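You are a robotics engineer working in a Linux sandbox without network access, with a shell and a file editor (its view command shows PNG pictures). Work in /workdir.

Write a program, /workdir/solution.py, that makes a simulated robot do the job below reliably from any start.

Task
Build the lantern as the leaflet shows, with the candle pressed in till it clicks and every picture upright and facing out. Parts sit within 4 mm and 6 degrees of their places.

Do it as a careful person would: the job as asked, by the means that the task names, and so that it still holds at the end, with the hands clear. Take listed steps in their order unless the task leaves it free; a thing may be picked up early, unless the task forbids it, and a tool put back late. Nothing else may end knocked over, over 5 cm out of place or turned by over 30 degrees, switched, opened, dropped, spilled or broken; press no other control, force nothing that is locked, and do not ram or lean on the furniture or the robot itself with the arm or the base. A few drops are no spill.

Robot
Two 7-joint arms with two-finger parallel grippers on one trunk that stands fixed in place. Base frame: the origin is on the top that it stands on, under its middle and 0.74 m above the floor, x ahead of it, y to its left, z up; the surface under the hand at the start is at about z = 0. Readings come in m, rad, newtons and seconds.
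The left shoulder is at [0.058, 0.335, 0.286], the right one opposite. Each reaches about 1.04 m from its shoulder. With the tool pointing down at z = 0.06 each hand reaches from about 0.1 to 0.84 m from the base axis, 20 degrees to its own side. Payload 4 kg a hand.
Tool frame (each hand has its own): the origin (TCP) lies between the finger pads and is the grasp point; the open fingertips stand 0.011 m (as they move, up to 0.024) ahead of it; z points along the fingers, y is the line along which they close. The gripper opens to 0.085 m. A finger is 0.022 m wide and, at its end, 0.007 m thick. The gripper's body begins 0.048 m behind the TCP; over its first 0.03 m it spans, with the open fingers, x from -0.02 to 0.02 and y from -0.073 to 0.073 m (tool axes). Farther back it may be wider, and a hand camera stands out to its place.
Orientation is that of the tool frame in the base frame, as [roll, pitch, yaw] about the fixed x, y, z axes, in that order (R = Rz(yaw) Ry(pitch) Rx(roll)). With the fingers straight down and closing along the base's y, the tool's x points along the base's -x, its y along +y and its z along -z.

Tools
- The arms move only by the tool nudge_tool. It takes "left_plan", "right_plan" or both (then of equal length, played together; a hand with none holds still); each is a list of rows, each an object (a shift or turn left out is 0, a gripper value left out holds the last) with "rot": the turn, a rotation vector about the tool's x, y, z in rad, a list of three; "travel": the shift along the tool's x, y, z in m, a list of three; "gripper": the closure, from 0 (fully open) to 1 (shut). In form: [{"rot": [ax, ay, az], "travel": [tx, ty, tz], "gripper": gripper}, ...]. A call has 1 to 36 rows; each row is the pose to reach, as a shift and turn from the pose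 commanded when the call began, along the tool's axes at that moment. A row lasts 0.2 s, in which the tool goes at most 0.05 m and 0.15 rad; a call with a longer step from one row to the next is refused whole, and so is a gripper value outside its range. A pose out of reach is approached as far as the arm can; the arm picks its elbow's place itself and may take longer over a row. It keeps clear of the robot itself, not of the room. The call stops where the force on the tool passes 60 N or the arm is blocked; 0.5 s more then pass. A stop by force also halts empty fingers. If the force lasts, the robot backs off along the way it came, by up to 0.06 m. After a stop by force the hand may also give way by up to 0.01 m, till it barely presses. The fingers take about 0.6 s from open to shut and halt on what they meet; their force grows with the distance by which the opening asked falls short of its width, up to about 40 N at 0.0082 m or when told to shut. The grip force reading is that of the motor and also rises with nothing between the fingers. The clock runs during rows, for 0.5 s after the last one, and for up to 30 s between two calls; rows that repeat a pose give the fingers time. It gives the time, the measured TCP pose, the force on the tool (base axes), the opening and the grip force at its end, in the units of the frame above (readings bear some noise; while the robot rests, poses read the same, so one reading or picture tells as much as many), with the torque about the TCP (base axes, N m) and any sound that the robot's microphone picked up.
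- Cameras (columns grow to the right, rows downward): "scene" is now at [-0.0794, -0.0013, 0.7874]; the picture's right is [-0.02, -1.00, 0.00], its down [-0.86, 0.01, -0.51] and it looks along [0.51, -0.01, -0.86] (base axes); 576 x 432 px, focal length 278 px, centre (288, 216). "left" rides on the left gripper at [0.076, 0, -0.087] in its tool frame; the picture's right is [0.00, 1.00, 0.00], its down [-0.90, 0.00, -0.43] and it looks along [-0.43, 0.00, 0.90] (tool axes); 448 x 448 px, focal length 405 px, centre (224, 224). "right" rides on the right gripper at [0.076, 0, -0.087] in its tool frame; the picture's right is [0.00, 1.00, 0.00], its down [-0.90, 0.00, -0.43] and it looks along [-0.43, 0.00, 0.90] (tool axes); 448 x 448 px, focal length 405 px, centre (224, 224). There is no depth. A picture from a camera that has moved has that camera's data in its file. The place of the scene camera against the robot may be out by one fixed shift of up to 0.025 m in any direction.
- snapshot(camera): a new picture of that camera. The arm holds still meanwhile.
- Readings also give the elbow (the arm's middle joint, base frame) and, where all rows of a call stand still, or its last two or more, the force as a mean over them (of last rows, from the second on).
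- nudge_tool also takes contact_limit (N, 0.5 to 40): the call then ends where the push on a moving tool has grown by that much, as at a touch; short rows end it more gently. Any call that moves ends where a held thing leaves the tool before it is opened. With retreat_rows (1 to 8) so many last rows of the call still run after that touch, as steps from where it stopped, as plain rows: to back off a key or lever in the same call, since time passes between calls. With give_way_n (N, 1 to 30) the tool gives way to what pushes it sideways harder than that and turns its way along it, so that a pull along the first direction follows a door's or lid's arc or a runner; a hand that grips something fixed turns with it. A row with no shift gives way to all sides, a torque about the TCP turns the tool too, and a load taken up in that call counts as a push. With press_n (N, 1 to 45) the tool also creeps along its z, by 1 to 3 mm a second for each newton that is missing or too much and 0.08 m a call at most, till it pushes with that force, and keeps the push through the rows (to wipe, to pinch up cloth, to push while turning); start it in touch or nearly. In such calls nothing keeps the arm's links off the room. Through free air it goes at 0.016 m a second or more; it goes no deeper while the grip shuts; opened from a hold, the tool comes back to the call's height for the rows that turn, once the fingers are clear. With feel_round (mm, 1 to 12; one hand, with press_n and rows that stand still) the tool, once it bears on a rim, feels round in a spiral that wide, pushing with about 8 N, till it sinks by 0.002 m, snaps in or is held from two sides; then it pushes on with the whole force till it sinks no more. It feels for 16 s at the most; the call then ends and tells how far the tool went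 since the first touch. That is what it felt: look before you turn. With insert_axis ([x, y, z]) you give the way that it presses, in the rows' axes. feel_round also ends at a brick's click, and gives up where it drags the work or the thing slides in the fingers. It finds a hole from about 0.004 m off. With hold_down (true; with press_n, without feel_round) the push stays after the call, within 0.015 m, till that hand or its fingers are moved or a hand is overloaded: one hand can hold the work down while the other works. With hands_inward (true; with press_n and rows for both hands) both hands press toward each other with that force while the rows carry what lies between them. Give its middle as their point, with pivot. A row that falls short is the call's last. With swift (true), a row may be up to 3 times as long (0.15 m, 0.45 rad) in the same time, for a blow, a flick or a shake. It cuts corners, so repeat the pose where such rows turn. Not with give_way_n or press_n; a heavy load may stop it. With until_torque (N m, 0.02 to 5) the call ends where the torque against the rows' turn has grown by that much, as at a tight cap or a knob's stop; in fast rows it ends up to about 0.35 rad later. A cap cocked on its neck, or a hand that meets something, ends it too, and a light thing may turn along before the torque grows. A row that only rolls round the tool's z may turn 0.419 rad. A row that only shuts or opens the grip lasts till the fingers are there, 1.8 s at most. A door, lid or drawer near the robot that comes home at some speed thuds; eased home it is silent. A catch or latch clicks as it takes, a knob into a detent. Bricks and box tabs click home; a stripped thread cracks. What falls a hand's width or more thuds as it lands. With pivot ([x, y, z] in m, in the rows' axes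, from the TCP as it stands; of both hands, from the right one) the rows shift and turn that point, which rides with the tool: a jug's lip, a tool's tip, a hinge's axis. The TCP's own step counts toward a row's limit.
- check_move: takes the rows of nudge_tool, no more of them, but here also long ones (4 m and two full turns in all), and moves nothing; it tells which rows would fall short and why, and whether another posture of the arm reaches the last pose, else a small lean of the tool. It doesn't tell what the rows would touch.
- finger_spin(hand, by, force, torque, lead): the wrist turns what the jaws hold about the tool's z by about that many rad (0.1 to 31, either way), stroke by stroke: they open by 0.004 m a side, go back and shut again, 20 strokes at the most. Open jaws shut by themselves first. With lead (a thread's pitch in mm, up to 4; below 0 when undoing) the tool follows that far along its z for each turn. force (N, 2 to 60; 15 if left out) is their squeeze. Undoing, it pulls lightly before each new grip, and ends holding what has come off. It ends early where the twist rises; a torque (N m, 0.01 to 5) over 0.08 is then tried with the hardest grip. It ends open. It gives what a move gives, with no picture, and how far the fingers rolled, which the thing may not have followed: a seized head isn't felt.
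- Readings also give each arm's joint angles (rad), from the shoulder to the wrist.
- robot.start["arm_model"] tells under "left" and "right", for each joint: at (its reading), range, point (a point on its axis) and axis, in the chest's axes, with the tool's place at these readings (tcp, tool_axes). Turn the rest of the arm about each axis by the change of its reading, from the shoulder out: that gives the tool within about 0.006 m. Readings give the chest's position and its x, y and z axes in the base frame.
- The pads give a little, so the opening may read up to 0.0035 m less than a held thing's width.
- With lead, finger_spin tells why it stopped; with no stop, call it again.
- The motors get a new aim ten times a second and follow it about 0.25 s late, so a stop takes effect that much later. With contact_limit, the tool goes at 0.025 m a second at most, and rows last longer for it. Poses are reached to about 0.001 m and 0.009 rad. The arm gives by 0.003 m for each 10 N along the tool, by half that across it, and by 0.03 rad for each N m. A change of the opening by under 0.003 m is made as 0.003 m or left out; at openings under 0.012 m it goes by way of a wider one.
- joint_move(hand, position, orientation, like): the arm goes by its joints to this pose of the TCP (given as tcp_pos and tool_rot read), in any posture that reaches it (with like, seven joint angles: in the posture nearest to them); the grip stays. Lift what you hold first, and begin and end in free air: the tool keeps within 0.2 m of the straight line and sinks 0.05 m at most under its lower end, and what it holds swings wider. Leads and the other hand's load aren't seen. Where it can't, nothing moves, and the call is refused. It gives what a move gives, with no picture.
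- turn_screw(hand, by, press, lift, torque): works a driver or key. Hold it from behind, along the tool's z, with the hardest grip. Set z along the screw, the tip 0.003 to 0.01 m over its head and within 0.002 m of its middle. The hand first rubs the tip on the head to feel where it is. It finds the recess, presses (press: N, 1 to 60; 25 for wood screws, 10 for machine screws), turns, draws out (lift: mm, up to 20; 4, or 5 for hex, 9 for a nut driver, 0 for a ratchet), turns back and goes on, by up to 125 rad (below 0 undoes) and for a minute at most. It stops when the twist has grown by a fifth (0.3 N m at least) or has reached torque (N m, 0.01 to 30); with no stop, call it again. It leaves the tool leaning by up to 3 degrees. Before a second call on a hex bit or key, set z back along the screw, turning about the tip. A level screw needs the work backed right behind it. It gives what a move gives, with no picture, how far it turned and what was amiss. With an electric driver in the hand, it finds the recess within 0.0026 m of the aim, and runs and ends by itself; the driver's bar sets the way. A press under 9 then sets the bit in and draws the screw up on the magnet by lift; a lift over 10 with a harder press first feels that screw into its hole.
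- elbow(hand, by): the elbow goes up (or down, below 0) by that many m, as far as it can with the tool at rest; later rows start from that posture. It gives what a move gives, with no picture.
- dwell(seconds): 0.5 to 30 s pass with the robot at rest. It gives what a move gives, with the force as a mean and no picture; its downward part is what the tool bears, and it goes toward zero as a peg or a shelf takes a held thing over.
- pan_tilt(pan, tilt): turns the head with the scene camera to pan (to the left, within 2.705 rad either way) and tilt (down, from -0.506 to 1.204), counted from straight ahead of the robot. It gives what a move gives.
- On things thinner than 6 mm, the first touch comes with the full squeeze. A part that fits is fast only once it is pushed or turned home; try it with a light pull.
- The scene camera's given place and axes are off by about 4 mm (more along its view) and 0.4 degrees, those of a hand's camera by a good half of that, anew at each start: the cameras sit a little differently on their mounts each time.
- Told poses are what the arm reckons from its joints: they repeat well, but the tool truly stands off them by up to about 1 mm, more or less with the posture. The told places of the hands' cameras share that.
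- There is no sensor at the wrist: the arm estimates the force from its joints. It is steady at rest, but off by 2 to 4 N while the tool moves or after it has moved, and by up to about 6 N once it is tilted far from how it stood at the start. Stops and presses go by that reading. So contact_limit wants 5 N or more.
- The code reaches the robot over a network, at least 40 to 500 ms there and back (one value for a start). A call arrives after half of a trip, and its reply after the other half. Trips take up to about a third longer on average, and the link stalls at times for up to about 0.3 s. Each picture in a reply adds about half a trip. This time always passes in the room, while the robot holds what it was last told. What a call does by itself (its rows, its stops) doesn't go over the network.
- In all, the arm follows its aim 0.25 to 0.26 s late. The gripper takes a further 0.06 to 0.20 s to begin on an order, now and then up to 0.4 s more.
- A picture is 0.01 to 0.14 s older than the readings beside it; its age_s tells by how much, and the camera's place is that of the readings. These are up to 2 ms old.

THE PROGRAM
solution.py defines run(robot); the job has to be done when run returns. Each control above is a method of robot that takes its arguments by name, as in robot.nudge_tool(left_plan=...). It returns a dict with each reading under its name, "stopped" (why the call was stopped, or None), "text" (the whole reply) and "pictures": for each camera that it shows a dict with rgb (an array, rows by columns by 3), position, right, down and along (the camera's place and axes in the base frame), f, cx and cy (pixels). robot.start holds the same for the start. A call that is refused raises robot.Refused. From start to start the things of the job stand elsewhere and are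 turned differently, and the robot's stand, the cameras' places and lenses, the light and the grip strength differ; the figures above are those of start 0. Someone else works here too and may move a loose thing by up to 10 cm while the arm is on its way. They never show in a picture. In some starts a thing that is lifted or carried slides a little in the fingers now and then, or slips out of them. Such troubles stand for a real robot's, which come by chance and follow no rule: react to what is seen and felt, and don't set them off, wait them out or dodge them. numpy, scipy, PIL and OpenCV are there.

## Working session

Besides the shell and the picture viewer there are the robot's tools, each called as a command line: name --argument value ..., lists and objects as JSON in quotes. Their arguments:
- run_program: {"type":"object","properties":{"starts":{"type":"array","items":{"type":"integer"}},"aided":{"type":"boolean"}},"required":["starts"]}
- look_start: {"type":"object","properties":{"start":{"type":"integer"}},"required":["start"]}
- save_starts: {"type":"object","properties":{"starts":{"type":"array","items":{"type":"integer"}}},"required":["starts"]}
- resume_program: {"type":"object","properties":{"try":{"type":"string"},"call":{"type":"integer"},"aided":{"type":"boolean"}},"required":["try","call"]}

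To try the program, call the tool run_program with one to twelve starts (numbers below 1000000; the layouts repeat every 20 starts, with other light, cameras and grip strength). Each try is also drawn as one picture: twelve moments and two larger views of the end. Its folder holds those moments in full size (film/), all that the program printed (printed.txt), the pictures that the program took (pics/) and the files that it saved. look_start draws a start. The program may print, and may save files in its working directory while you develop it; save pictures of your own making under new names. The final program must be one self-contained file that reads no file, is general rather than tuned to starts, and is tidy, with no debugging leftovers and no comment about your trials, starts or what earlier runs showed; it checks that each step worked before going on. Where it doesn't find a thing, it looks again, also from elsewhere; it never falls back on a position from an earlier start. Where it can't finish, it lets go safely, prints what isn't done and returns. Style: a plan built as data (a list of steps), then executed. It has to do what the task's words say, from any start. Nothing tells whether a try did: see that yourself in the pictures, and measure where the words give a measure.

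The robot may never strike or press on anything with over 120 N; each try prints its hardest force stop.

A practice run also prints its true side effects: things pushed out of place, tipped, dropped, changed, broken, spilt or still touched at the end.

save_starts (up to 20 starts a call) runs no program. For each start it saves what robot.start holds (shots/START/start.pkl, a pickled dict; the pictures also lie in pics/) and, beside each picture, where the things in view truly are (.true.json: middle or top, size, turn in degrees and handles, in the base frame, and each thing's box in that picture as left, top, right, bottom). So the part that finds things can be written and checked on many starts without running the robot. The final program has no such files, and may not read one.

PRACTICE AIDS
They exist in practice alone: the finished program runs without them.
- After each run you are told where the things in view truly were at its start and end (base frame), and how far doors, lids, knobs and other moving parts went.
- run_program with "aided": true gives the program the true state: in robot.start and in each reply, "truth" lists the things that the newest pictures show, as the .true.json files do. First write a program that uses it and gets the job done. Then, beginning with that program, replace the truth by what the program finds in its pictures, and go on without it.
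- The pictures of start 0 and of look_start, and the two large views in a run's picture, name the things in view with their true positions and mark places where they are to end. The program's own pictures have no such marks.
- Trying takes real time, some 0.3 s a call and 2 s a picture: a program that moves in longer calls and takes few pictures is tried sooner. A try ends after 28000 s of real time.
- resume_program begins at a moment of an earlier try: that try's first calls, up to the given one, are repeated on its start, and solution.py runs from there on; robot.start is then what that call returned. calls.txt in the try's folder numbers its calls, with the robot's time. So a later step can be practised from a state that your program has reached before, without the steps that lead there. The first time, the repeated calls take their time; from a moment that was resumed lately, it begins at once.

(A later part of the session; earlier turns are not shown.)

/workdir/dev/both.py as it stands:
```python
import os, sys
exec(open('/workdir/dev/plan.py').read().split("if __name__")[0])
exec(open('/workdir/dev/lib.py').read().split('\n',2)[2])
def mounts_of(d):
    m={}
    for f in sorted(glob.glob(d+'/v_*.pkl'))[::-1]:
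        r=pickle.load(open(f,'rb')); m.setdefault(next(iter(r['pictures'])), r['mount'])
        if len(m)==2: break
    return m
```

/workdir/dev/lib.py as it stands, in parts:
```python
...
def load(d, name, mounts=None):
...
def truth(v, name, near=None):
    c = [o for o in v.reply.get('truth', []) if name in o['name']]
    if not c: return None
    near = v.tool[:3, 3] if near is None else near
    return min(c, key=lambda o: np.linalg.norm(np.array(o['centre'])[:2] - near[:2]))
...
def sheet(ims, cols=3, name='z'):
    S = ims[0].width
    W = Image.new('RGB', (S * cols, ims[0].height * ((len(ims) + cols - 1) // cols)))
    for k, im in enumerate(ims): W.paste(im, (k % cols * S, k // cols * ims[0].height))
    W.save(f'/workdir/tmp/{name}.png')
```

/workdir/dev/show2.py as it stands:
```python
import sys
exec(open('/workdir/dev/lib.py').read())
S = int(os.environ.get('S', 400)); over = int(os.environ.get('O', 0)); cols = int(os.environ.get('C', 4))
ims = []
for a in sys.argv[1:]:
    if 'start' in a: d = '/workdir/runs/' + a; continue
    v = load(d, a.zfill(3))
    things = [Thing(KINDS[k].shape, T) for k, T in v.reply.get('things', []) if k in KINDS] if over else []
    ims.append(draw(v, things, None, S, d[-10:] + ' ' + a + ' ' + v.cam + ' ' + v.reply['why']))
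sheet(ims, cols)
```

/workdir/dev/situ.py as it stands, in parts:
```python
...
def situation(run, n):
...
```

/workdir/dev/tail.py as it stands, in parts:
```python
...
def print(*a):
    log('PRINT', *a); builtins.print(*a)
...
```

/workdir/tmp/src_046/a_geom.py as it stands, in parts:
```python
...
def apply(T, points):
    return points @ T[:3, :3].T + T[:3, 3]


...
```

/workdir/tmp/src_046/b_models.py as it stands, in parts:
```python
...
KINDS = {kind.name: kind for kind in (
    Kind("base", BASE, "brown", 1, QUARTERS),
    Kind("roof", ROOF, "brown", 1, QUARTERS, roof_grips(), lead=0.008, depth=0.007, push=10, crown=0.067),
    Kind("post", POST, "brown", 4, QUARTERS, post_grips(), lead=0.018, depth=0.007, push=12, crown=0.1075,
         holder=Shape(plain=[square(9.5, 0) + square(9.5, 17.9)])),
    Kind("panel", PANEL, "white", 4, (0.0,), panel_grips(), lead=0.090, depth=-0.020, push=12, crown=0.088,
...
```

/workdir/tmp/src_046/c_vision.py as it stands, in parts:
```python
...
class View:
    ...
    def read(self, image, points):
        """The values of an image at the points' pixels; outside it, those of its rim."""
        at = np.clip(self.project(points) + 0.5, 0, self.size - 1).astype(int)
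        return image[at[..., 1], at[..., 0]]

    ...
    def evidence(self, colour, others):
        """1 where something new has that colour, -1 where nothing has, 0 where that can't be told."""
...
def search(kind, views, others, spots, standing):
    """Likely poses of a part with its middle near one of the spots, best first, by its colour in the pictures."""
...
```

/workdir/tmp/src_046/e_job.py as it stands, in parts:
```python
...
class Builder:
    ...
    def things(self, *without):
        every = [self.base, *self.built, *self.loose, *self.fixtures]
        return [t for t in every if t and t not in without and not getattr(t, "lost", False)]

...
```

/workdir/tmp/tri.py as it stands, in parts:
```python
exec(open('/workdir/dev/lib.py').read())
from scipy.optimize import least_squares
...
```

```bash
cd /workdir && cat src/b_models.py; cat dev/lib.py; O=1 S=380 python dev/show2.py 048_start173 102 103 104 108 109 110 147 148
```

```text
# ---------------------------------------------------------------- the kit and the gripper

BOARD_TOP = 0.008
HOLE = 42
GROUND = Thing(Shape(plain=[box(-1000, 1000, -1000, 1000, -100, 0)]), np.eye(4))
BOARD = Shape(plain=[box(-150, 150, -380, 380, 0, 8)], lines=[slab(-150, 150, -380, 380, 8)], spacing=8)
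MAST = [lathe((52, 0), (52, 850)), box(-50, 80, -45, 45, 80, 110), box(-400, -50, -400, 400, 0, 850)]
TRUNK = Thing(Shape(plain=MAST + [np.add(lathe((65, 0), (65, 360)), (58, y, 0)) for y in (-335, 335)]), np.eye(4))
PARKED_ARM = Shape(plain=[lathe((85, -600), (85, 30)), box(0, 115, -40, 40, -140, -60)])
# Kept free round the board: the leaflet's place behind it, and the wall with its shelf to its left.
LEAFLET_ZONE = Shape(plain=[slab(160, 450, -400, 400, 0) + slab(295, 450, -400, 400, 280)])
WALL_ZONE = Shape(plain=[box(-500, 700, 615, 900, 0, 1000), box(-130, 700, 535, 900, 400, 550)])
BASE = Shape(plain=[square(57.4, 0) + square(57.4, 24) + square(56, 26), lathe((14.9, 26), (14.9, 34))],
             lines=[square(57.6, 25), circle(15, 34), *fourfold(square(5.5, 26, HOLE, HOLE))])
POST = Shape([*fourfold(slab(1.8, 8, 1.8, 8, 18) + slab(1.8, 8, 1.8, 8, 103.5) + slab(3.2, 7.3, 3.2, 7.3, 107.4)),
              square(5, 0) + square(5.4, 18), square(4, 18) + square(4, 107.4)])
PANEL = Shape([box(-1.5, 1.5, -37.5, 37.5, 0, 88)], spacing=1.5)
CANDLE = Shape([lathe((19, 8), (19, 27.8), (17.8, 29)), lathe((10.5, 0), (10.5, 8)),
                lathe((3.2, 29), (6, 35), (4, 44.5), (1, 52))])
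ROOF = Shape([square(61, 11) + square(9.5, 41)], spacing=3,
             plain=[*fourfold(box(53, 56, -56, 56, 0, 11)), lathe((9, 41), (9, 58)),
                    lathe((10.8, 58), (10.3, 61), (3, 67))])


def draw_motif():
    """The ink of a panel's picture (two trees, a house, the moon), by z and y + 40 in mm."""
    ink = np.zeros((88, 80), np.float32)
    for outline in ([(-19, 63), (-28, 20), (-10, 20)], [(-6, 52), (-11, 22), (-1, 22)],
                    [(15, 42), (4, 31), (6, 16), (25, 16), (27, 31)], [(19, 75), (22, 68), (17, 61), (20, 68)]):
        cv2.fillPoly(ink, [np.int32(outline) + [40, 0]], 1.0)
    return cv2.GaussianBlur(ink, (0, 0), 1.5)


MOTIF = draw_motif()


def fingertip(opening):
    """How far the fingertips stand ahead of the TCP."""
    return 0.057 * np.sqrt(1 - ((opening / 2 - 0.005) / 0.057) ** 2) - 0.033


@lru_cache(maxsize=None)
def finger_shape(opening):
    """The fingers in the tool frame at an opening in mm."""
    w, tip = opening / 2, fingertip(opening * MM) / MM
    pad = box(-11, 11, w, w + 7, tip - 38, tip)
    back = slab(-7, 7, w + 7, w + 11.6, tip - 6.4) + box(-7, 7, w + 7, w + 13.6, tip - 38, tip - 11.5)
    knuckle = (slab(-14, 14, w + 1, w + 14, tip - 36) + slab(-14, 14, w + 1, w + 31, tip - 46)
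               + box(-20, 20, 5, 66, -80, -62))
    return Shape(plain=[np.array(solid) * [1, side, 1] for solid in (pad, back, knuckle) for side in (1, -1)])


def fingers(tool, opening):
    return Thing(finger_shape(round(opening / MM)), tool)


PALM = Shape(plain=[box(-20, 20, -45, 45, -80, -48), lathe((51, -300), (51, -80)), box(40, 98, -26, 26, -127, -76)])


def hand(tool, opening):
    """The fingers, and the gripper's body with the wrist and the camera."""
    return [fingers(tool, opening), Thing(PALM, tool)]


def gap(things, others):
    return min(thing.gap(others) for thing in things)


@dataclass(eq=False)
class Grip:
    """A way to hold a part: the tool's pose on it, and the fingers' opening on it and on the way."""
    pose: np.ndarray
    width: float
    opening: float
    cost: float

    @property
    def squeeze(self):
        """The opening to ask for: shut, but gently across a panel, which only the very fingertips hold."""
        return self.width - 0.004 if self.width > 0.07 else 0.0

    def holds(self, opening):
        return (self.width + self.squeeze) / 2 < opening < self.width + 0.004


def grips(pivots, reach, width, opening, headings, tilts, cost=0.0):
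    """Grips that tilt about a pivot in the part, which lies that far ahead of the TCP; lengths in mm."""
    return [Grip(turn(z=h) @ shift(*np.multiply(pivot, MM)) @ DOWN @ turn(y=t) @ shift(z=-reach * MM),
                 width * MM, opening * MM, cost)
            for pivot in pivots for h in headings for t in sorted({*tilts, *(-t for t in tilts)})]


def both_ways(some):
    """The grips, and the same ones with the hand turned half round."""
    return [replace(grip, pose=grip.pose @ turn(z=angle)) for grip in some for angle in (0.0, PI)]


def mirrored(*places):
    """Pivots at these distances to either side and heights."""
    return sorted({(side * x, 0, z) for x, z in places for side in (1, -1)})


SLIGHT = (0.0, 0.12, 0.25, 0.4)
ALL_ROUND = SLIGHT + tuple(np.arange(2, 10.5) * PI / 10)
ENDS, FACES, TWELFTHS = (0.0, PI), (PI / 2, -PI / 2), tuple(np.arange(12) * PI / 6)


def roof_grips():
    """By the knob; by the skirt, for a roof that lies on its back."""
    knob, tilts = [(0, 0, 59)], SLIGHT + (0.6, 0.8)
    return (grips(knob, 6, 21.6, 50, QUARTERS, tilts) + grips(knob, 6, 21.6, 36, TWELFTHS, tilts, cost=1)
            + both_ways(grips([(0, 54.5, 9.5)], 24, 3, 14, QUARTERS, (PI,), cost=0.25))
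            + both_ways(grips([(0, 54.5, 5.5)], 24, 3, 14, QUARTERS, (PI - 0.4,), cost=2.25)))


def post_grips():
    """By the top; anywhere along it, for a post that has fallen."""
    found = grips([(0, 0, 90)], 4, 16, 34, QUARTERS, SLIGHT)
    for z, reach in itertools.product((90, 75, 50, 40, 28), (16, 23)):
        cost = 0.5 + abs(z - 50) / 100 + reach / 100
        found += grips([(0, 0, z)], reach, 16, 27, QUARTERS, ALL_ROUND + (0.8,), cost)
    return found


def panel_grips():
    """By the faces, from the top or anywhere round the rim; across the edges, for a panel that lies flat."""
    found = grips([(0, 0, 58)], 4, 3, 25, FACES, SLIGHT) + grips([(0, 0, 74)], 4, 3, 25, FACES, SLIGHT, cost=0.8)
    rim = mirrored((0, 74), (14, 74), (26, 76), (26, 60), (26, 44), (26, 28), (26, 12), (0, 14))
    for reach in (6, 20):
        found += grips(rim, reach, 3, 15, FACES, ALL_ROUND, cost=1 + reach / 9)
    for z in (44, 32, 56, 20, 68, 12):
        for reach, tilt in ((6, 0), (10.7, 0), (13.4, 0.25), (16.3, 0.5)):
            cost = 1.8 + abs(z - 44) / 40 + reach / 10
            found += grips([(0, 0, z)], reach, 75, 84, ENDS, (PI / 2 - tilt, PI / 2 + tilt), cost)
    return found


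def candle_grips():
    """Across the cup, from above; from any side, for a candle that has fallen."""
    return (grips([(0, 0, 19)], 10, 38, 66, QUARTERS, SLIGHT)
            + grips([(0, 0, 18)], 12, 38, 50, TWELFTHS, ALL_ROUND, cost=0.5))


@dataclass(eq=False)
class Kind:
    """A kind of part. Its frame stands at its foot, z up; a panel's picture faces its x."""
    name: str
    shape: Shape
    colour: str
    count: int
    turns: tuple            # turns about z that leave it as good as before
    grips: list = ()
    lead: float = 0.0       # length of the guided way into its seat
    depth: float = 0.0      # how far past its seat the hand aims; below 0 it slides the rest by itself
    push: float = 0.0       # force that sets it in
    crown: float = 0.0      # height of the face that the fingertips may press on
    holder: Shape = None    # what it stands in on the kit board


KINDS = {kind.name: kind for kind in (
    Kind("base", BASE, "brown", 1, QUARTERS),
    Kind("roof", ROOF, "brown", 1, QUARTERS, roof_grips(), lead=0.008, depth=0.007, push=10, crown=0.067),
    Kind("post", POST, "brown", 4, QUARTERS, post_grips(), lead=0.018, depth=0.007, push=12, crown=0.1075,
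         holder=Shape(plain=[square(9.5, 0) + square(9.5, 17.9)])),
    Kind("panel", PANEL, "white", 4, (0.0,), panel_grips(), lead=0.090, depth=-0.020, push=12, crown=0.088,
         holder=Shape(plain=[box(-4.5, 4.5, -41, 41, 0, 12)])),
    Kind("candle", CANDLE, "white", 1, tuple(np.arange(8) * PI / 4), candle_grips(),
         lead=0.008, depth=0.012, push=25, crown=0.029, holder=Shape(plain=[lathe((15, 0), (15, 7))])),
)}
import glob, pickle, sys, os
for f in sorted(glob.glob('/workdir/src/[a-c]_*.py')): exec(compile(open(f).read(), f, 'exec'))
from PIL import Image, ImageDraw
np.set_printoptions(precision=3, suppress=True, linewidth=200)
RUNS = sorted([d for d in glob.glob('/workdir/runs/00[67]_*') if os.path.exists(d + '/v_9roof_done.pkl')], key=lambda d: int(d.split('start')[1]))
HELD = dict(candle=(0.0375, .2, .35), post=(0.016, .6, .6), panel=(0.003, .7, .8), roof=(0.0216, .4, .4))
import functools
@functools.lru_cache(None)
def told_mount(d, cam):
    r = pickle.load(open(f"/workdir/shots/{d.split('start')[1]}/start.pkl", 'rb'))
    T = np.eye(4); T[:3, :3] = Rotation.from_euler('xyz', r[cam + '_tool_rot']).as_matrix(); T[:3, 3] = r[cam + '_tcp_pos']
    return inv(T) @ View(r['pictures'][cam]).told
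from types import SimpleNamespace as NS
def load(d, name, mounts=None):
    r = pickle.load(open(f'{d}/v_{name}.pkl', 'rb'))
    (cam, pic), = r['pictures'].items()
    m = (mounts or {}).get(cam, r.get('mount', np.eye(4)))
    if cam == 'scene': v = View(pic)
    elif 'tool' in r: v = View(pic, NS(mount=m, tool=r['tool'], opening=r['opening']))
    else:
        T = View(pic).told @ inv(told_mount(d, cam))
        kind = next((k for k in HELD if k in name), None); ph = name.split('_')[-1]
        w = 0.085 if kind is None else HELD[kind][0] if ph in ('shut', 'lift', 'over', 'hover') else 0.085 * (1 - HELD[kind][2 if ph == 'done' else 1])
        v = View(pic, NS(mount=m, tool=T, opening=w))
    v.reply = r; v.cam = cam; v.raw = pic['rgb']
    if v.arm: v.tool = v.arm.tool
    return v
def truth(v, name, near=None):
    c = [o for o in v.reply.get('truth', []) if name in o['name']]
    if not c: return None
    near = v.tool[:3, 3] if near is None else near
    return min(c, key=lambda o: np.linalg.norm(np.array(o['centre'])[:2] - near[:2]))
def draw(v, things, crop=None, S=448, label='', cols=((0, 255, 255), (255, 0, 255), (255, 255, 0))):
    x, y, s = crop or (224, 224, 448)
    im = Image.fromarray(v.raw).crop((x - s // 2, y - s // 2, x + s // 2, y + s // 2)).resize((S, S), Image.BICUBIC)
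    d = ImageDraw.Draw(im); k = S / s
    f = lambda p: (p + 0.5 - [x - s // 2, y - s // 2]) * k
    for i, t in enumerate(things):
        pts, _ = v.samples([t], [o for o in things if o is not t])
        for p in f(v.project(pts)): d.point(list(p), fill=cols[i % len(cols)])
    d.text((3, 3), label, fill=(255, 255, 0))
    return im
def sheet(ims, cols=3, name='z'):
    S = ims[0].width
    W = Image.new('RGB', (S * cols, ims[0].height * ((len(ims) + cols - 1) // cols)))
    for k, im in enumerate(ims): W.paste(im, (k % cols * S, k // cols * ims[0].height))
    W.save(f'/workdir/tmp/{name}.png')
```

View /workdir/tmp/z.png

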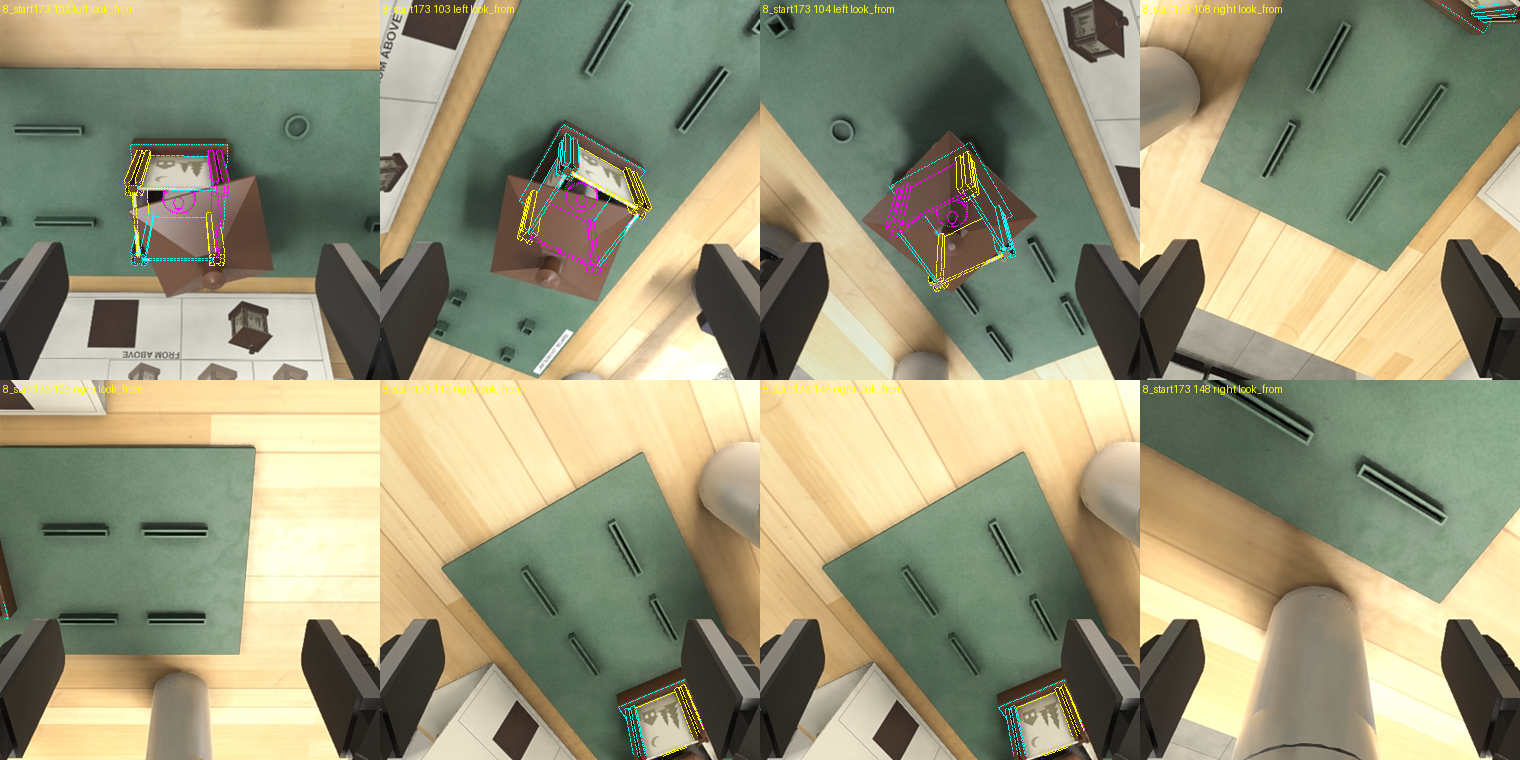

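```bash
cd /workdir && cat dev/situ.py; cat dev/mkstate.py; cat dev/ed.py; cat src/a_geom.py | sed -n 95,191p
```

```text
import re, sys
exec(open('/workdir/dev/plan.py').read().split("if __name__")[0])
def situation(run, n):
    d = f'/workdir/runs/{run}'; L = open(d + '/log.txt').read()
    r = pickle.load(open(f'{d}/v_{n}.pkl', 'rb'))
    s = int(run.split('start')[1]) % 20
    b = Builder(NS(start=pickle.load(open(f'/workdir/shots/{s}/start.pkl', 'rb'))))
    m = re.findall(r'board \[(.*?)\] r\[(.*?)\]', L)[-1]
    P = lambda a, c: shift(*np.array(a.split(), float) * MM) @ turn(*np.array(c.split(), float))
    b.note_board(P(*m)); b.P = P
    for k, T in r['things']:
        if k == 'base': b.base = Thing(BASE, T, 'brown')
        elif k != 'fix':
            K = KINDS[k]
            if norm((T - b.base.pose)[:2, 3]) < 0.07 and T[2, 2] > 0.999: b.built.append(Thing(K.shape, T, K.colour))
            else: b.loose.append(Part(K.shape, T, K.colour, K))
    ref = builder(s, *b.board.pose[:2, 3]); b.fixtures = ref.fixtures
    return b, L
def show(c, part):
    if not c: return 'NONE'
    T = part.pose @ c.grip.pose
    return f"{c.arm.name} {'PASS' if c.seat is None else 'direct'} lean {lean(T):.2f} head {heading(T):.1f} glean {lean(c.grip.pose):.2f} w {c.grip.width} cost {c.grip.cost:.2f} at {np.round(c.grip.pose[:3,3]*1000)}"
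if __name__ == '__main__':
  for run in sys.argv[1:]:
    L = open(f'/workdir/runs/{run}/log.txt').read(); last = None
    for kind, n, a, c, ori in re.findall(r'found (\w+) (\d+) \S+ \[(.*?)\] r\[(.*?)\] up .*? (True|False)', L):
        b, _ = situation(run, n); K = KINDS[kind]
        part = Part(K.shape, b.P(a, c), K.colour, K, oriented=ori == 'True')
        if last is not None and norm(last - part.middle) < 0.008: continue
        last = part.middle
        b.loose.append(part)
        step = next((s for s in PLAN if s.kind == kind and not any(norm((t.pose - b.base.pose @ s.seat)[:3, 3]) < 0.005 for t in b.built)))
        t = time.time(); ch = b.choose(part, step)
        print(run, n, kind, np.round(part.middle * 1000), 'up', np.round(part.pose[:3, 2], 2), ori, step.name, '->', show(ch, part), round(time.time() - t, 1), flush=True)
# python dev/mkstate.py RUN VIEW KIND -> dev/state.py : the builder's knowledge at that view, one part of KIND lost
exec(open('/workdir/dev/situ.py').read().split("if __name__ == '__main__':\n  for run")[0])
run, n, kind = sys.argv[1:4]
b, L = situation(run, n); s = int(run.split('start')[1]) % 20
start = pickle.load(open(f'/workdir/shots/{s}/start.pkl', 'rb'))
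mounts = {m[0]: b.P(m[1], m[2]).tolist() for m in re.findall(r'calib (\w+) \[(.*?)\] r\[(.*?)\]', L)}
a, c = re.findall(r'found \w+ ' + n + r' \S+ \[(.*?)\] r\[(.*?)\]', L)[0]
nm = lambda t: next(k for k, x in KINDS.items() if x.shape is t.shape or x.holder is t.shape)
S = dict(start={k: start[k] for k in ('arm_model', 'chest position', 'chest axes')}, mounts=mounts, board=b.board.pose.tolist(), base=b.base.pose.tolist(),
         fix=[(nm(t), t.pose.tolist()) for t in b.fixtures], built=[(nm(t), t.pose.tolist()) for t in b.built], loose=[(nm(t), t.pose.tolist()) for t in b.loose], lost=(kind, b.P(a, c).tolist()))
open('/workdir/dev/state.py', 'w').write('\nSTATE = ' + repr(S).replace('array', 'np.array') + '\n')
print(len(b.built), len(b.loose))
A, M, V, R, J, T = 'src/a_geom.py', 'src/b_models.py', 'src/c_vision.py', 'src/d_arm.py', 'src/e_job.py', 'dev/tail.py'
def sub(f, a, b):
    s = open(f).read(); assert s.count(a) == 1, (s.count(a), a); open(f, 'w').write(s.replace(a, b))
def swap(f, start, end, new):
    """replace from start (inclusive) up to end (exclusive)"""
    s = open(f).read(); assert s.count(start) == 1, (s.count(start), start); i = s.index(start); j = s.index(end, i + 1) if end else len(s)
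    open(f, 'w').write(s[:i] + new + s[j:])
    return slab(x - half, x + half, y - half, y + half, z)


def circle(radius, z):
    return [(radius * np.cos(a), radius * np.sin(a), z) for a in np.arange(24) * PI / 12]


def box(x0, x1, y0, y1, z0, z1):
    return slab(x0, x1, y0, y1, z0) + slab(x0, x1, y0, y1, z1)


def lathe(*profile):
    return [point for radius, z in profile for point in circle(radius, z)]


def fourfold(points):
    return [apply(turn(z=a), np.array(points, float)) for a in QUARTERS]


def along(a, b, spacing):
    """Evenly spaced points between a and b."""
    count = max(1, int(norm(b - a) / spacing))
    return a + np.outer(np.arange(count) + 0.5, b - a) / count


class Shape:
    """A union of convex solids. Pictures show the edges of the sharp ones, and the lines."""

    def __init__(self, sharp=(), plain=(), lines=(), spacing=2.0):
        self.corners = [np.array(solid, float) * MM for solid in (*sharp, *plain)]
        self.planes, edges, skin = [], [], []
        for number, corners in enumerate(self.corners):
            hull = ConvexHull(corners)
            self.planes.append(np.unique(hull.equations.round(7), axis=0))
            for i, neighbours in enumerate(hull.neighbors):
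                for j in neighbours[neighbours > i]:
                    n1, n2 = hull.equations[i, :3], hull.equations[j, :3]
                    a, b = corners[np.intersect1d(hull.simplices[i], hull.simplices[j])]
                    if n1 @ n2 < 0.9999:
                        skin += [a, b, *along(a, b, max(5 * MM, norm(b - a) / 20))]
                        if number < len(sharp):
                            edges.append((a, b, n1, n2 if n1 @ n2 > 0.8 else -n1))
        for line in lines:
            ring = np.array(line, float) * MM
            edges += [(a, b, (0, 0, 1), (0, 0, -1)) for a, b in zip(ring, np.roll(ring, 1, 0))]
        rows = []
        for a, b, n1, n2 in edges:
            points = along(a, b, spacing * MM)
            rows += [(point, (b - a) / len(points), n1, n2) for point in points]
        self.points, self.runs, self.left, self.right = np.array(rows).reshape(-1, 4, 3).transpose(1, 0, 2)
        self.skin = np.unique(skin, axis=0)
        self.middle = (self.skin.min(0) + self.skin.max(0)) / 2
        self.radius = norm(self.skin - self.middle).max()

    def hides(self, eye, points):
        """Which sight lines from the eye to the points pass through the shape."""
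        hidden = np.zeros(len(points), bool)
        for planes in self.planes:
            out = planes[:, :3] @ eye + planes[:, 3] + 0.02 * MM
            rate = (points - eye) @ planes[:, :3].T
            cross = -out / np.where(np.abs(rate) < 1e-12, 1e-12, rate)
            enter = np.where(rate <= -1e-12, cross, 0.0).max(1)
            leave = np.where(rate <= -1e-12, 1.0, cross).min(1)
            hidden |= enter < np.minimum(leave, 1.0)
        return hidden

    def distance(self, points):
        """A lower bound of each point's distance from the shape, below 0 inside it."""
        return np.min([(points @ planes[:, :3].T + planes[:, 3]).max(1) for planes in self.planes], axis=0)


@dataclass(eq=False)
class Thing:
    """A shape at a pose in the base frame."""
    shape: Shape
    pose: np.ndarray
    colour: str = ""

    @property
    def middle(self):
        return apply(self.pose, self.shape.middle)

    @property
    def skin(self):
        return apply(self.pose, self.shape.skin)

    def distance(self, points):
        """About the least distance to any of the points."""
        return self.shape.distance(apply(inv(self.pose), points)).min()

    def gap(self, others):
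        """About the least distance to any of the others."""
        least = 0.1
        for other in others:
            if norm(self.middle - other.middle) - self.shape.radius - other.shape.radius < least:
                least = min(least, other.distance(self.skin), self.distance(other.skin))
        return least
```

```bash
cd /workdir && cat > tmp/rf.py <<'EOF'
exec(open('/workdir/dev/situ.py').read().split("if __name__ == '__main__':\n  for run")[0])
src = open('/workdir/dev/lib.py').read()
exec(src[src.index('from PIL'):])
run, ns, kind = sys.argv[1], sys.argv[2].split(','), KINDS[sys.argv[3]]
d = '/workdir/runs/' + run
views = [load(d, n.zfill(3)) for n in ns]
b, L = situation(run, ns[0].zfill(3))
t = truth(views[0], kind.name); print(t)
others = b.things()
place = np.array([0.29, -0.028, 0])
spots = b.spots(place + [0, 0, 0.079], 0.25, 0.075, 0.02)
t0 = time.time()
g = search(kind, views, others, spots, False)
print(len(g), time.time() - t0)
for T in g[:8]: print(np.round(apply(T, kind.shape.middle) * 1000), np.round(T[:3, 2], 2))
ims = []
for v in views:
    e = v.evidence(kind.colour, others); ims.append(Image.fromarray(np.uint8(127 + 127 * e)).convert('RGB'))
for v in views: ims.append(Image.fromarray(np.uint8(np.dstack([v.colours[k] for k in ('brown', 'green', 'white')]) * 255)))
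sheet(ims, 3)
EOF
python tmp/rf.py 048_start173 102,103,104 roof
```

```text
Traceback (most recent call last):
  File "/workdir/tmp/rf.py", line 3, in <module>
    exec(src[src.index('from PIL'):])
    ~~~~^^^^^^^^^^^^^^^^^^^^^^^^^^^^^
  File "<string>", line 3, in <module>
NameError: name 'os' is not defined. Did you forget to import 'os'?
```

View /workdir/tmp/z.png

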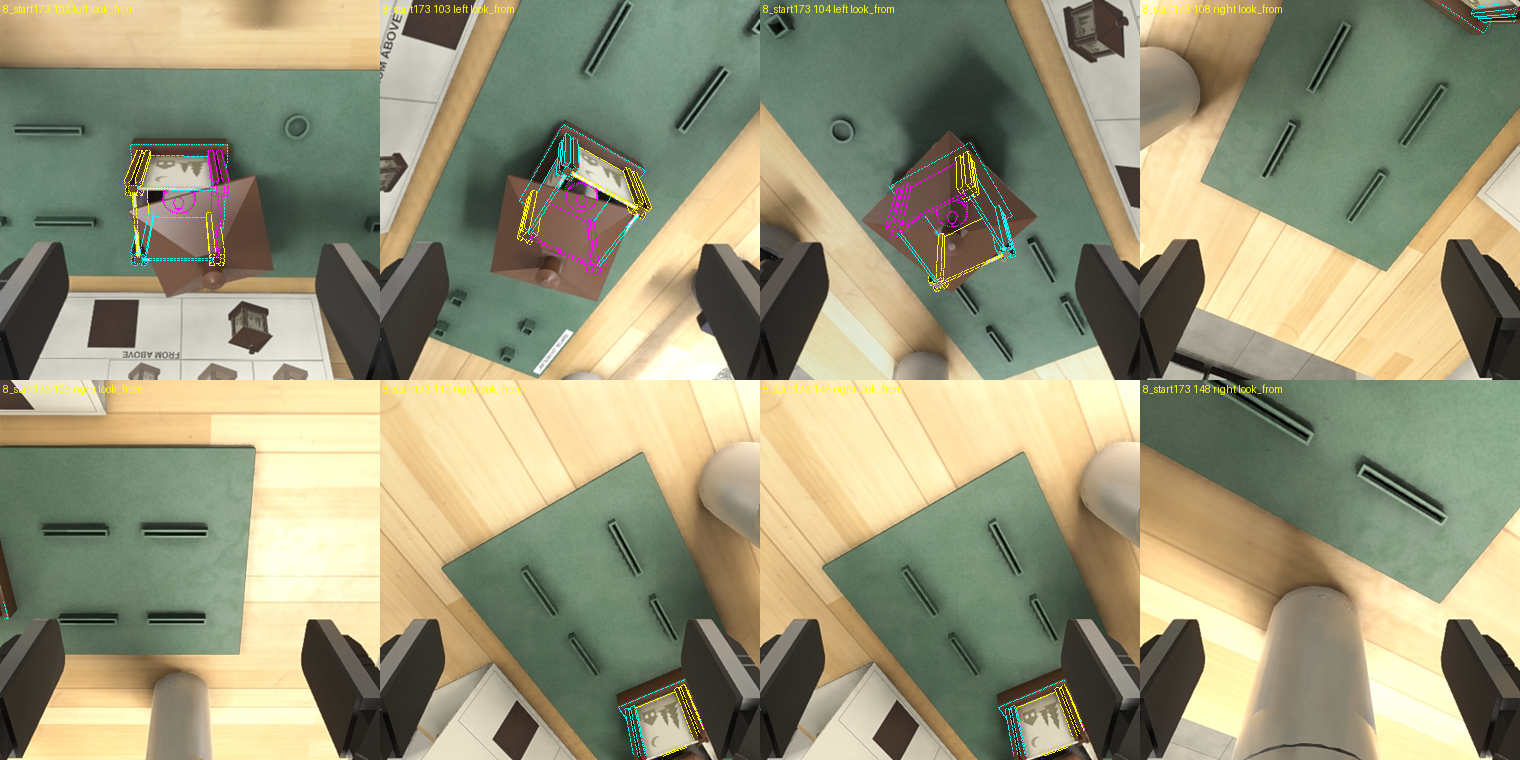

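```bash
cd /workdir && sed -i '1i import os' tmp/rf.py && python tmp/rf.py 048_start173 102,103,104 roof
```

```text
{'name': 'lantern roof', 'centre': [0.3, -0.01, 0.154], 'size': [0.122, 0.122, 0.067], 'yaw': -164.0, 'tilt': 7, 'foot_top_z': [0.111, 0.197]}
60 6.496176242828369
[300.   8. 132.] [0.54 0.77 0.34]
[298.  42. 103.] [0.06 1.   0.  ]
[268.   0. 137.] [-0.66  0.5   0.57]
[266.   2. 145.] [-0.6   0.36  0.71]
[298.  38. 107.] [0.05 1.   0.07]
[266.  -3. 146.] [-0.67  0.43  0.61]
[293.  23. 147.] [0.04 0.7  0.71]
[304.  14. 114.] [0.6  0.76 0.24]
```

View /workdir/tmp/z.png

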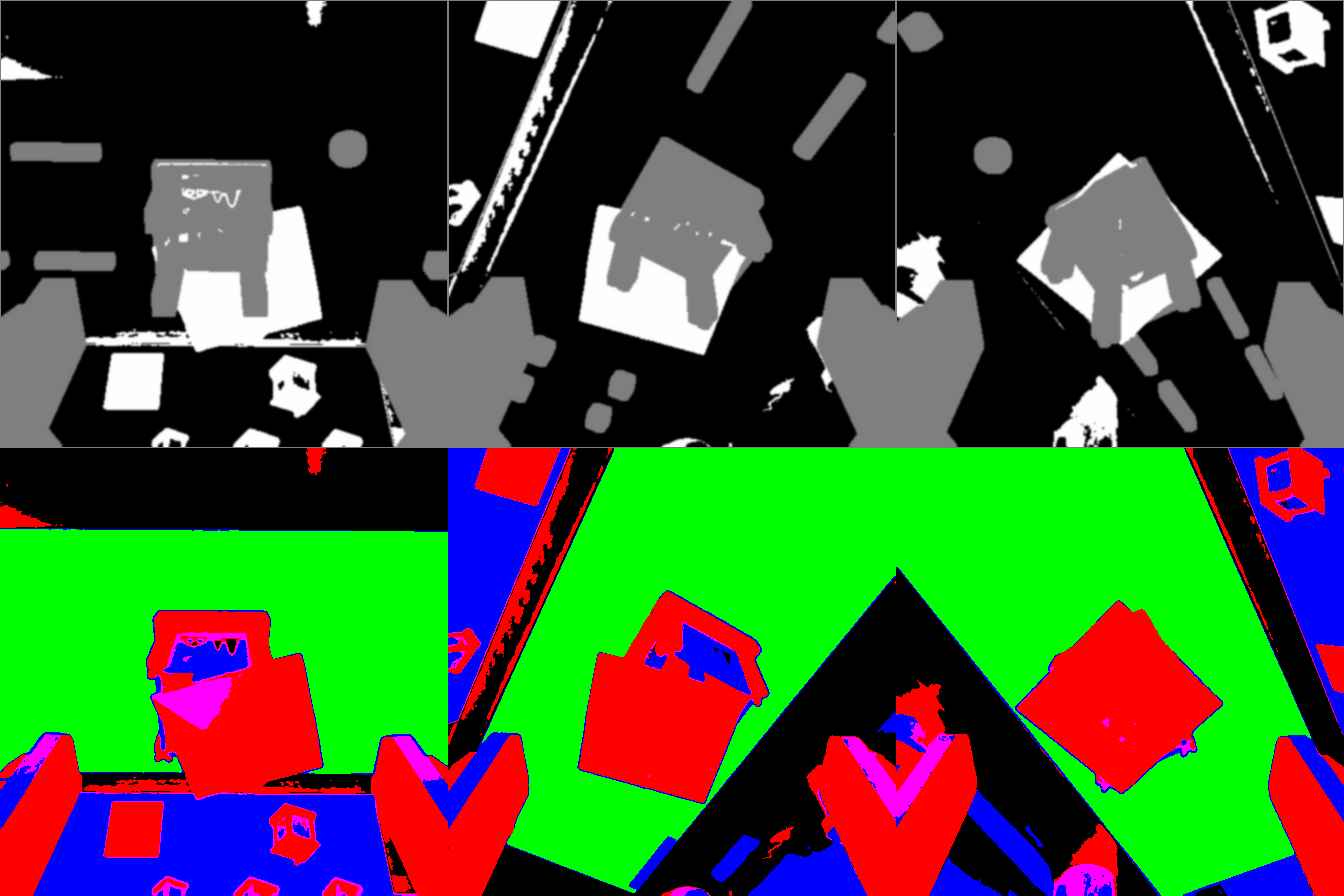

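```bash
cd /workdir && grep -H -E "DROP roof|found roof|roof is nowhere|roof slipped" runs/*/log.txt | cut -c1-230; ls dev tmp/*.py
```

```text
runs/016_start1/log.txt:2003.4 DROP roof row 6 at [333.8   9.6 209.3] 0.0
runs/016_start1/log.txt:2003.4 PRINT roof: the roof slipped out of the left hand.
runs/016_start1/log.txt:2315.9 PRINT roof: the roof is nowhere in sight.
runs/016_start2/log.txt:1478.9 DROP roof row 3 at [298.  -13.5 208.5] 0.0
runs/016_start2/log.txt:1478.9 PRINT roof: the roof slipped out of the left hand.
runs/016_start3/log.txt:3905.5 DROP roof row 3 at [354.5 -94.9 209.1] 0.0
runs/016_start3/log.txt:3905.5 PRINT roof: the roof slipped out of the left hand.
runs/016_start3/log.txt:3948.6 found roof 448 0.86 [347.3  19.9  59.9] r[-0.123  2.355  0.052] up [ 0.7   0.07 -0.71] x [-0.7  -0.07 -0.71] True | true-est [ 1.2 -0.4 -0.2] tilt 134 yaw 96.0 44
runs/016_start3/log.txt:4002.3 found roof 454 0.81 [347.4  19.3  60.7] r[-0.128  2.358  0.048] up [ 0.7   0.07 -0.71] x [-0.71 -0.08 -0.7 ] True | true-est [ 1.2  0.3 -0.9] tilt 134 yaw 96.0 47
runs/016_start3/log.txt:4057.3 found roof 460 0.87 [347.1  19.6  60.9] r[-0.129  2.36   0.044] up [ 0.7   0.07 -0.71] x [-0.71 -0.08 -0.7 ] True | true-est [ 1.5  0.1 -1. ] tilt 134 yaw 96.0 50
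runs/016_start3/log.txt:4109.3 found roof 466 0.82 [347.3  19.8  60.5] r[-0.129  2.359  0.048] up [ 0.7   0.07 -0.71] x [-0.71 -0.08 -0.7 ] True | true-est [ 1.2 -0.2 -0.7] tilt 134 yaw 96.0 45
runs/019_start29/log.txt: 945.6 DROP roof row 3 at [335.1  58.9 208.8] 0.0
runs/019_start29/log.txt: 945.6 PRINT roof: the roof slipped out of the left hand.
runs/019_start29/log.txt: 993.4 found roof 114 0.83 [357.3  63.1  21.1] r[0.07  0.321 2.681] up [0.1  0.21 0.97] x [-0.9   0.43 -0.  ] True | true-est [-0.6  0.8  0.3] tilt 14 yaw -115.0 76
runs/019_start32/log.txt: 616.4 DROP roof row 8 at [352.8 -53.4 208.6] 0.0
runs/019_start32/log.txt: 616.4 PRINT roof: the roof slipped out of the left hand.
runs/019_start32/log.txt: 666.4 found roof 081 0.9 [320.4  12.   59.1] r[-1.812  1.71   0.756] up [-0.04  0.71 -0.7 ] x [ 0.04 -0.7  -0.71] True | true-est [-0.1  0.2  0.4] tilt 134 yaw -177.0 55
runs/019_start32/log.txt: 770.4 found roof 088 0.86 [395.7  86.   58.8] r[-2.304 -0.51   0.212] up [-0.3   0.65 -0.7 ] x [0.91 0.42 0.  ] True | true-est [-0.6  0.4  0.7] tilt 134 yaw -155.0 60
runs/027_start35/log.txt:1145.4 DROP roof row 4 at [329.   46.  217.8] 0.0
runs/027_start35/log.txt:1145.4 PRINT roof: the roof slipped out of the left hand.
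runs/027_start35/log.txt:1197.7 found roof 115 0.81 [361.1  71.3  59.3] r[-2.29  0.58 -0.24] up [ 0.34  0.63 -0.7 ] x [ 0.88 -0.48 -0.  ] True | true-est [0.6 0.7 0.2] tilt 134 yaw 62.0 50
runs/027_start37/log.txt:1195.8 DROP roof row 7 at [309.8  10.4 217.5] 0.0
runs/027_start37/log.txt:1195.8 PRINT roof: the roof slipped out of the left hand.
runs/027_start37/log.txt:1240.1 found roof 128 0.88 [299.4 190.2  59. ] r[-0.849 -2.556  1.061] up [-0.43 -0.57 -0.7 ] x [-0.8  0.6  0. ] True | true-est [ 0.9 -1.2  0.6] tilt 134 yaw -127.0 53
runs/027_start39/log.txt: 781.4 DROP roof row 2 at [340.3  70.6 217.4] 0.0
runs/027_start39/log.txt: 781.4 PRINT roof: the roof slipped out of the left hand.
runs/027_start39/log.txt: 828.5 found roof 094 0.81 [345.1  82.2   8.1] r[-0.     0.002 -1.945] up [ 0. -0.  1.] x [-0.37 -0.93 -0.  ] True | true-est [-0.1  0.8  0.4] tilt 0 yaw -111.0 55
runs/027_start40/log.txt:1145.4 DROP roof row 1 at [396.8  83.7 216.9] 0.0
runs/027_start40/log.txt:1145.4 PRINT roof: the roof slipped out of the left hand.
runs/027_start40/log.txt:1192.4 found roof 120 0.79 [403.6  95.6   7.9] r[-0.001  0.    -1.823] up [0. 0. 1.] x [-0.25 -0.97  0.  ] True | true-est [ 0.4 -0.6  0.6] tilt 0 yaw -105.0 54
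runs/027_start42/log.txt:1893.3 DROP roof row 7 at [310.1  10.2 217.2] 0.0
runs/027_start42/log.txt:1893.3 PRINT roof: the roof slipped out of the left hand.
runs/027_start42/log.txt:1941.8 found roof 182 0.78 [300.  124.8   7.8] r[-0.     0.002 -0.003] up [0. 0. 1.] x [ 1. -0. -0.] True | true-est [-0.1  0.2  0.7] tilt 0 yaw 180.0 54
runs/028_start43/log.txt: 858.8 found roof 103 0.77 [414.3  20.2   7.9] r[ 0.002 -0.002  1.569] up [ 0. -0.  1.] x [0. 1. 0.] True | true-est [ 0.7 -0.1  0.6] tilt 0 yaw -90.0 59
runs/028_start44/log.txt: 933.7 found roof 095 0.83 [365.  119.9   7.7] r[-0.002  0.001 -1.569] up [0. 0. 1.] x [ 0. -1.  0.] True | true-est [-0.1  0.   0.8] tilt 0 yaw -90.0 65
runs/028_start45/log.txt: 829.0 found roof 092 0.78 [365.6 119.9   7.5] r[ 0.001 -0.    -1.571] up [-0. -0.  1.] x [-0. -1. -0.] True | true-est [-0.5  0.2  1. ] tilt 0 yaw -90.0 61
runs/028_start46/log.txt: 789.1 found roof 089 0.82 [414.6  70.2   8.3] r[-0.001  0.003  0.004] up [0. 0. 1.] x [ 1.  0. -0.] True | true-est [ 0.3 -0.2  0.2] tilt 0 yaw -90.0 62
runs/028_start47/log.txt: 684.7 found roof 081 0.8 [414.6  70.2   8. ] r[ 0.    -0.     0.001] up [-0. -0.  1.] x [1. 0. 0.] True | true-est [ 0.4 -0.2  0.5] tilt 0 yaw -90.0 60
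runs/034_start123/log.txt:1147.5 DROP roof row 5 at [372.7 -66.8 216.7] 0.0
runs/034_start123/log.txt:1147.5 PRINT roof: the roof slipped out of the left hand.
runs/034_start123/log.txt:1196.2 found roof 121 0.74 [483.4 -62.5  54. ] r[ 0.494  2.405 -0.168] up [ 0.59 -0.25 -0.77] x [-0.71  0.31 -0.64] True | true-est [-4.2 -9.3  0.8] tilt 141 yaw -23.0 60
runs/034_start123/log.txt:1319.0 found roof 128 0.86 [479.4 -70.8  54.3] r[-1.464  2.221 -0.774] up [ 0.58 -0.24 -0.78] x [-0.39 -0.92 -0.01] True | true-est [ 0.3 -1.1  0.8] tilt 141 yaw -23.0 60
runs/034_start123/log.txt:1477.6 found roof 135 0.88 [ 237.3 -547.5   56.2] r[-2.036 -1.173  0.43 ] up [-0.6   0.43 -0.67] x [0.53 0.85 0.07] True | true-est [-1.2  1.1  0.3] tilt 132 yaw -27.0 77
runs/034_start123/log.txt:1578.3 found roof 142 0.83 [ 248.  -560.    53.1] r[-2.721  0.483  1.022] up [-0.6   0.29 -0.74] x [ 0.71 -0.23 -0.67] True | true-est [-0.8  1.2 -0.2] tilt 138 yaw -18.0 54
runs/035_start145/log.txt: 601.2 found roof 068 0.78 [304.8 138.5   7.9] r[ 0.    -0.004 -1.603] up [-0.  0.  1.] x [-0.03 -1.    0.  ] True  62
runs/048_start173/log.txt: 933.0 DROP roof row 10 at [289.6 -27.9 217.4] 0.0
runs/048_start173/log.txt: 933.0 PRINT roof: the roof slipped out of the left hand.
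runs/048_start173/log.txt:1310.2 PRINT roof: the roof is nowhere in sight.
runs/048_start173/log.txt:1456.9 found roof 148 0.89 [ 118.4 -295.7   55. ] r[-0.142  2.416 -0.18 ] mid [ 140.5 -298.7   30. ] up [ 0.66 -0.09 -0.75] x [-0.75 -0.15 -0.64] True | true-est [159.5 288.7 124. ] tilt 7 yaw -164.0 119
runs/048_start173/log.txt:1882.4 PRINT roof: the roof is nowhere in sight.
runs/048_start173/log.txt:2239.8 PRINT roof: the roof is nowhere in sight.
tmp/cov.py
tmp/cov2.py
tmp/cov53.py
tmp/e.py
tmp/f162.py
tmp/fing.py
tmp/follow.py
tmp/g1.py
tmp/g2.py
tmp/g3.py
tmp/g4.py
tmp/h1.py
tmp/j160.py
tmp/j160b.py
tmp/j3.py
tmp/mast.py
tmp/pg.py
tmp/q.py
tmp/r201.py
tmp/r201b.py
tmp/r201c.py
tmp/r201d.py
tmp/rf.py
tmp/slides.py
tmp/solution_023.py
tmp/solution_029.py
tmp/solution_036.py
tmp/solution_pre_tidy.py
tmp/st201.py
tmp/sweep.py
tmp/t1.py
tmp/t2.py
tmp/t3.py
tmp/t4.py
tmp/t5.py
tmp/t6.py
tmp/t7.py
tmp/tri.py
tmp/x1.py
tmp/zoom.py

dev:
base.py
both.py
cfg.py
e1.py
e2.py
e3.py
e4.py
e5.py
ed.py
faces.py
gr.py
hook.py
k1.py
k2.py
kin.py
lg.sh
lib.py
mkstate.py
moves.py
pics.py
plan.py
probe_shelf.py
refind.py
resume.py
sheet.py
sheet2.py
show.py
show2.py
situ.py
state.py
state0.py
t1.py
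t10.py
t11.py
t2.py
t3.py
t4.py
t5.py
t6.py
t7.py
t8.py
t9.py
t_elbow.py
t_finger.py
t_push.py
tail.py
tidy.py
x1.py
x2.py
x3.py
x4.py
x_edge.py
x_push.py
x_room.py
zoom.py
```

```bash
cd /workdir; cat dev/refind.py; sed -n '/DROP roof/,$p' runs/016_start1/log.txt | cut -c1-160 | head -8;  sed -n '/DROP roof/,$p' runs/016_start2/log.txt | cut -c1-160 | head -8; grep -c found runs/0[2-4]*/log.txt | awk -F: '{s+=$2} END {print s}'
```

```text
import re
exec(open('/workdir/dev/both.py').read())
exec(open('/workdir/dev/situ.py').read().split('\n', 2)[2].split("if __name__")[0])
def refind(run, kind, far, close, place, show_=False):
    d = '/workdir/runs/' + run; K = KINDS[kind]
    b, L = situation(run, f'{far[0]:03d}'); views = [load(d, f'{n:03d}') for n in far]; cl = [load(d, f'{n:03d}') for n in close]
    others = b.things(); t = time.time(); place = np.array(place) * MM
    G = recognise(K, views, others, b.spots(place + [0, 0, 0.079], 0.25, 0.075, 0.02), False, 2, 0.3)
    print(run, 'far', [(np.round(apply(g, K.shape.middle) * 1000), np.round(g[:3, 2], 2)) for g in G], round(time.time() - t))
    for g in G:
        for pose in recognise(K, cl, others, grid(apply(g, K.shape.middle), 0.03, 0.03), False, 1, 0.2) + [g]:
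            s, pose = polish(K, pose, cl, others); m = apply(pose, K.shape.middle)
            print('  close', round(s, 2), np.round(m * 1000), np.round(pose[:3, 2], 2), truth(cl[0], kind, m)['centre'], round(Thing(K.shape, pose).gap(others + [b.board, GROUND]), 4), round(time.time() - t))
    if show_: sheet([Image.fromarray(np.uint8(127 + 127 * v.evidence(K.colour, others))).convert('RGB').resize((300, 300)) for v in views + cl], 3)
if __name__ == '__main__':
    refind('018_start21', 'post', (28, 29, 30), (31, 32, 33), (294, -33, 0), True)
2003.4 DROP roof row 6 at [333.8   9.6 209.3] 0.0
2003.4 PRINT roof: the roof slipped out of the left hand.
2027.3    base 221 [0.36] [0. 0.] -0.0016 | true-est [1.  1.1 0. ] tilt 0 yaw -90.0
2027.3 seat roof 221 [0.76, 0.76, 0.76] None | true-est [  2.4   0.4 -26.6] tilt 0 yaw -90.0
2027.3    base 221 [0.36] [0. 0.] -0.0016 | true-est [1.  1.1 0. ] tilt 0 yaw -90.0
2027.3 seat roof 221 [0.76, 0.76, 0.76] None | true-est [  2.4   0.4 -26.6] tilt 0 yaw -90.0
2049.6    base 224 [0.15] [0. 0.] -0.0016 | true-est [1.  1.1 0. ] tilt 0 yaw -90.0
2109.2    base 230 [0.16] [0. 0.] -0.0016 | true-est [1.  1.1 0. ] tilt 0 yaw -90.0
1478.9 DROP roof row 3 at [298.  -13.5 208.5] 0.0
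1478.9 PRINT roof: the roof slipped out of the left hand.
1479.9 PRINT SKIP roof failed 5 times
1479.9 PRINT The lantern is built.
1488.3 real 1565
171
```

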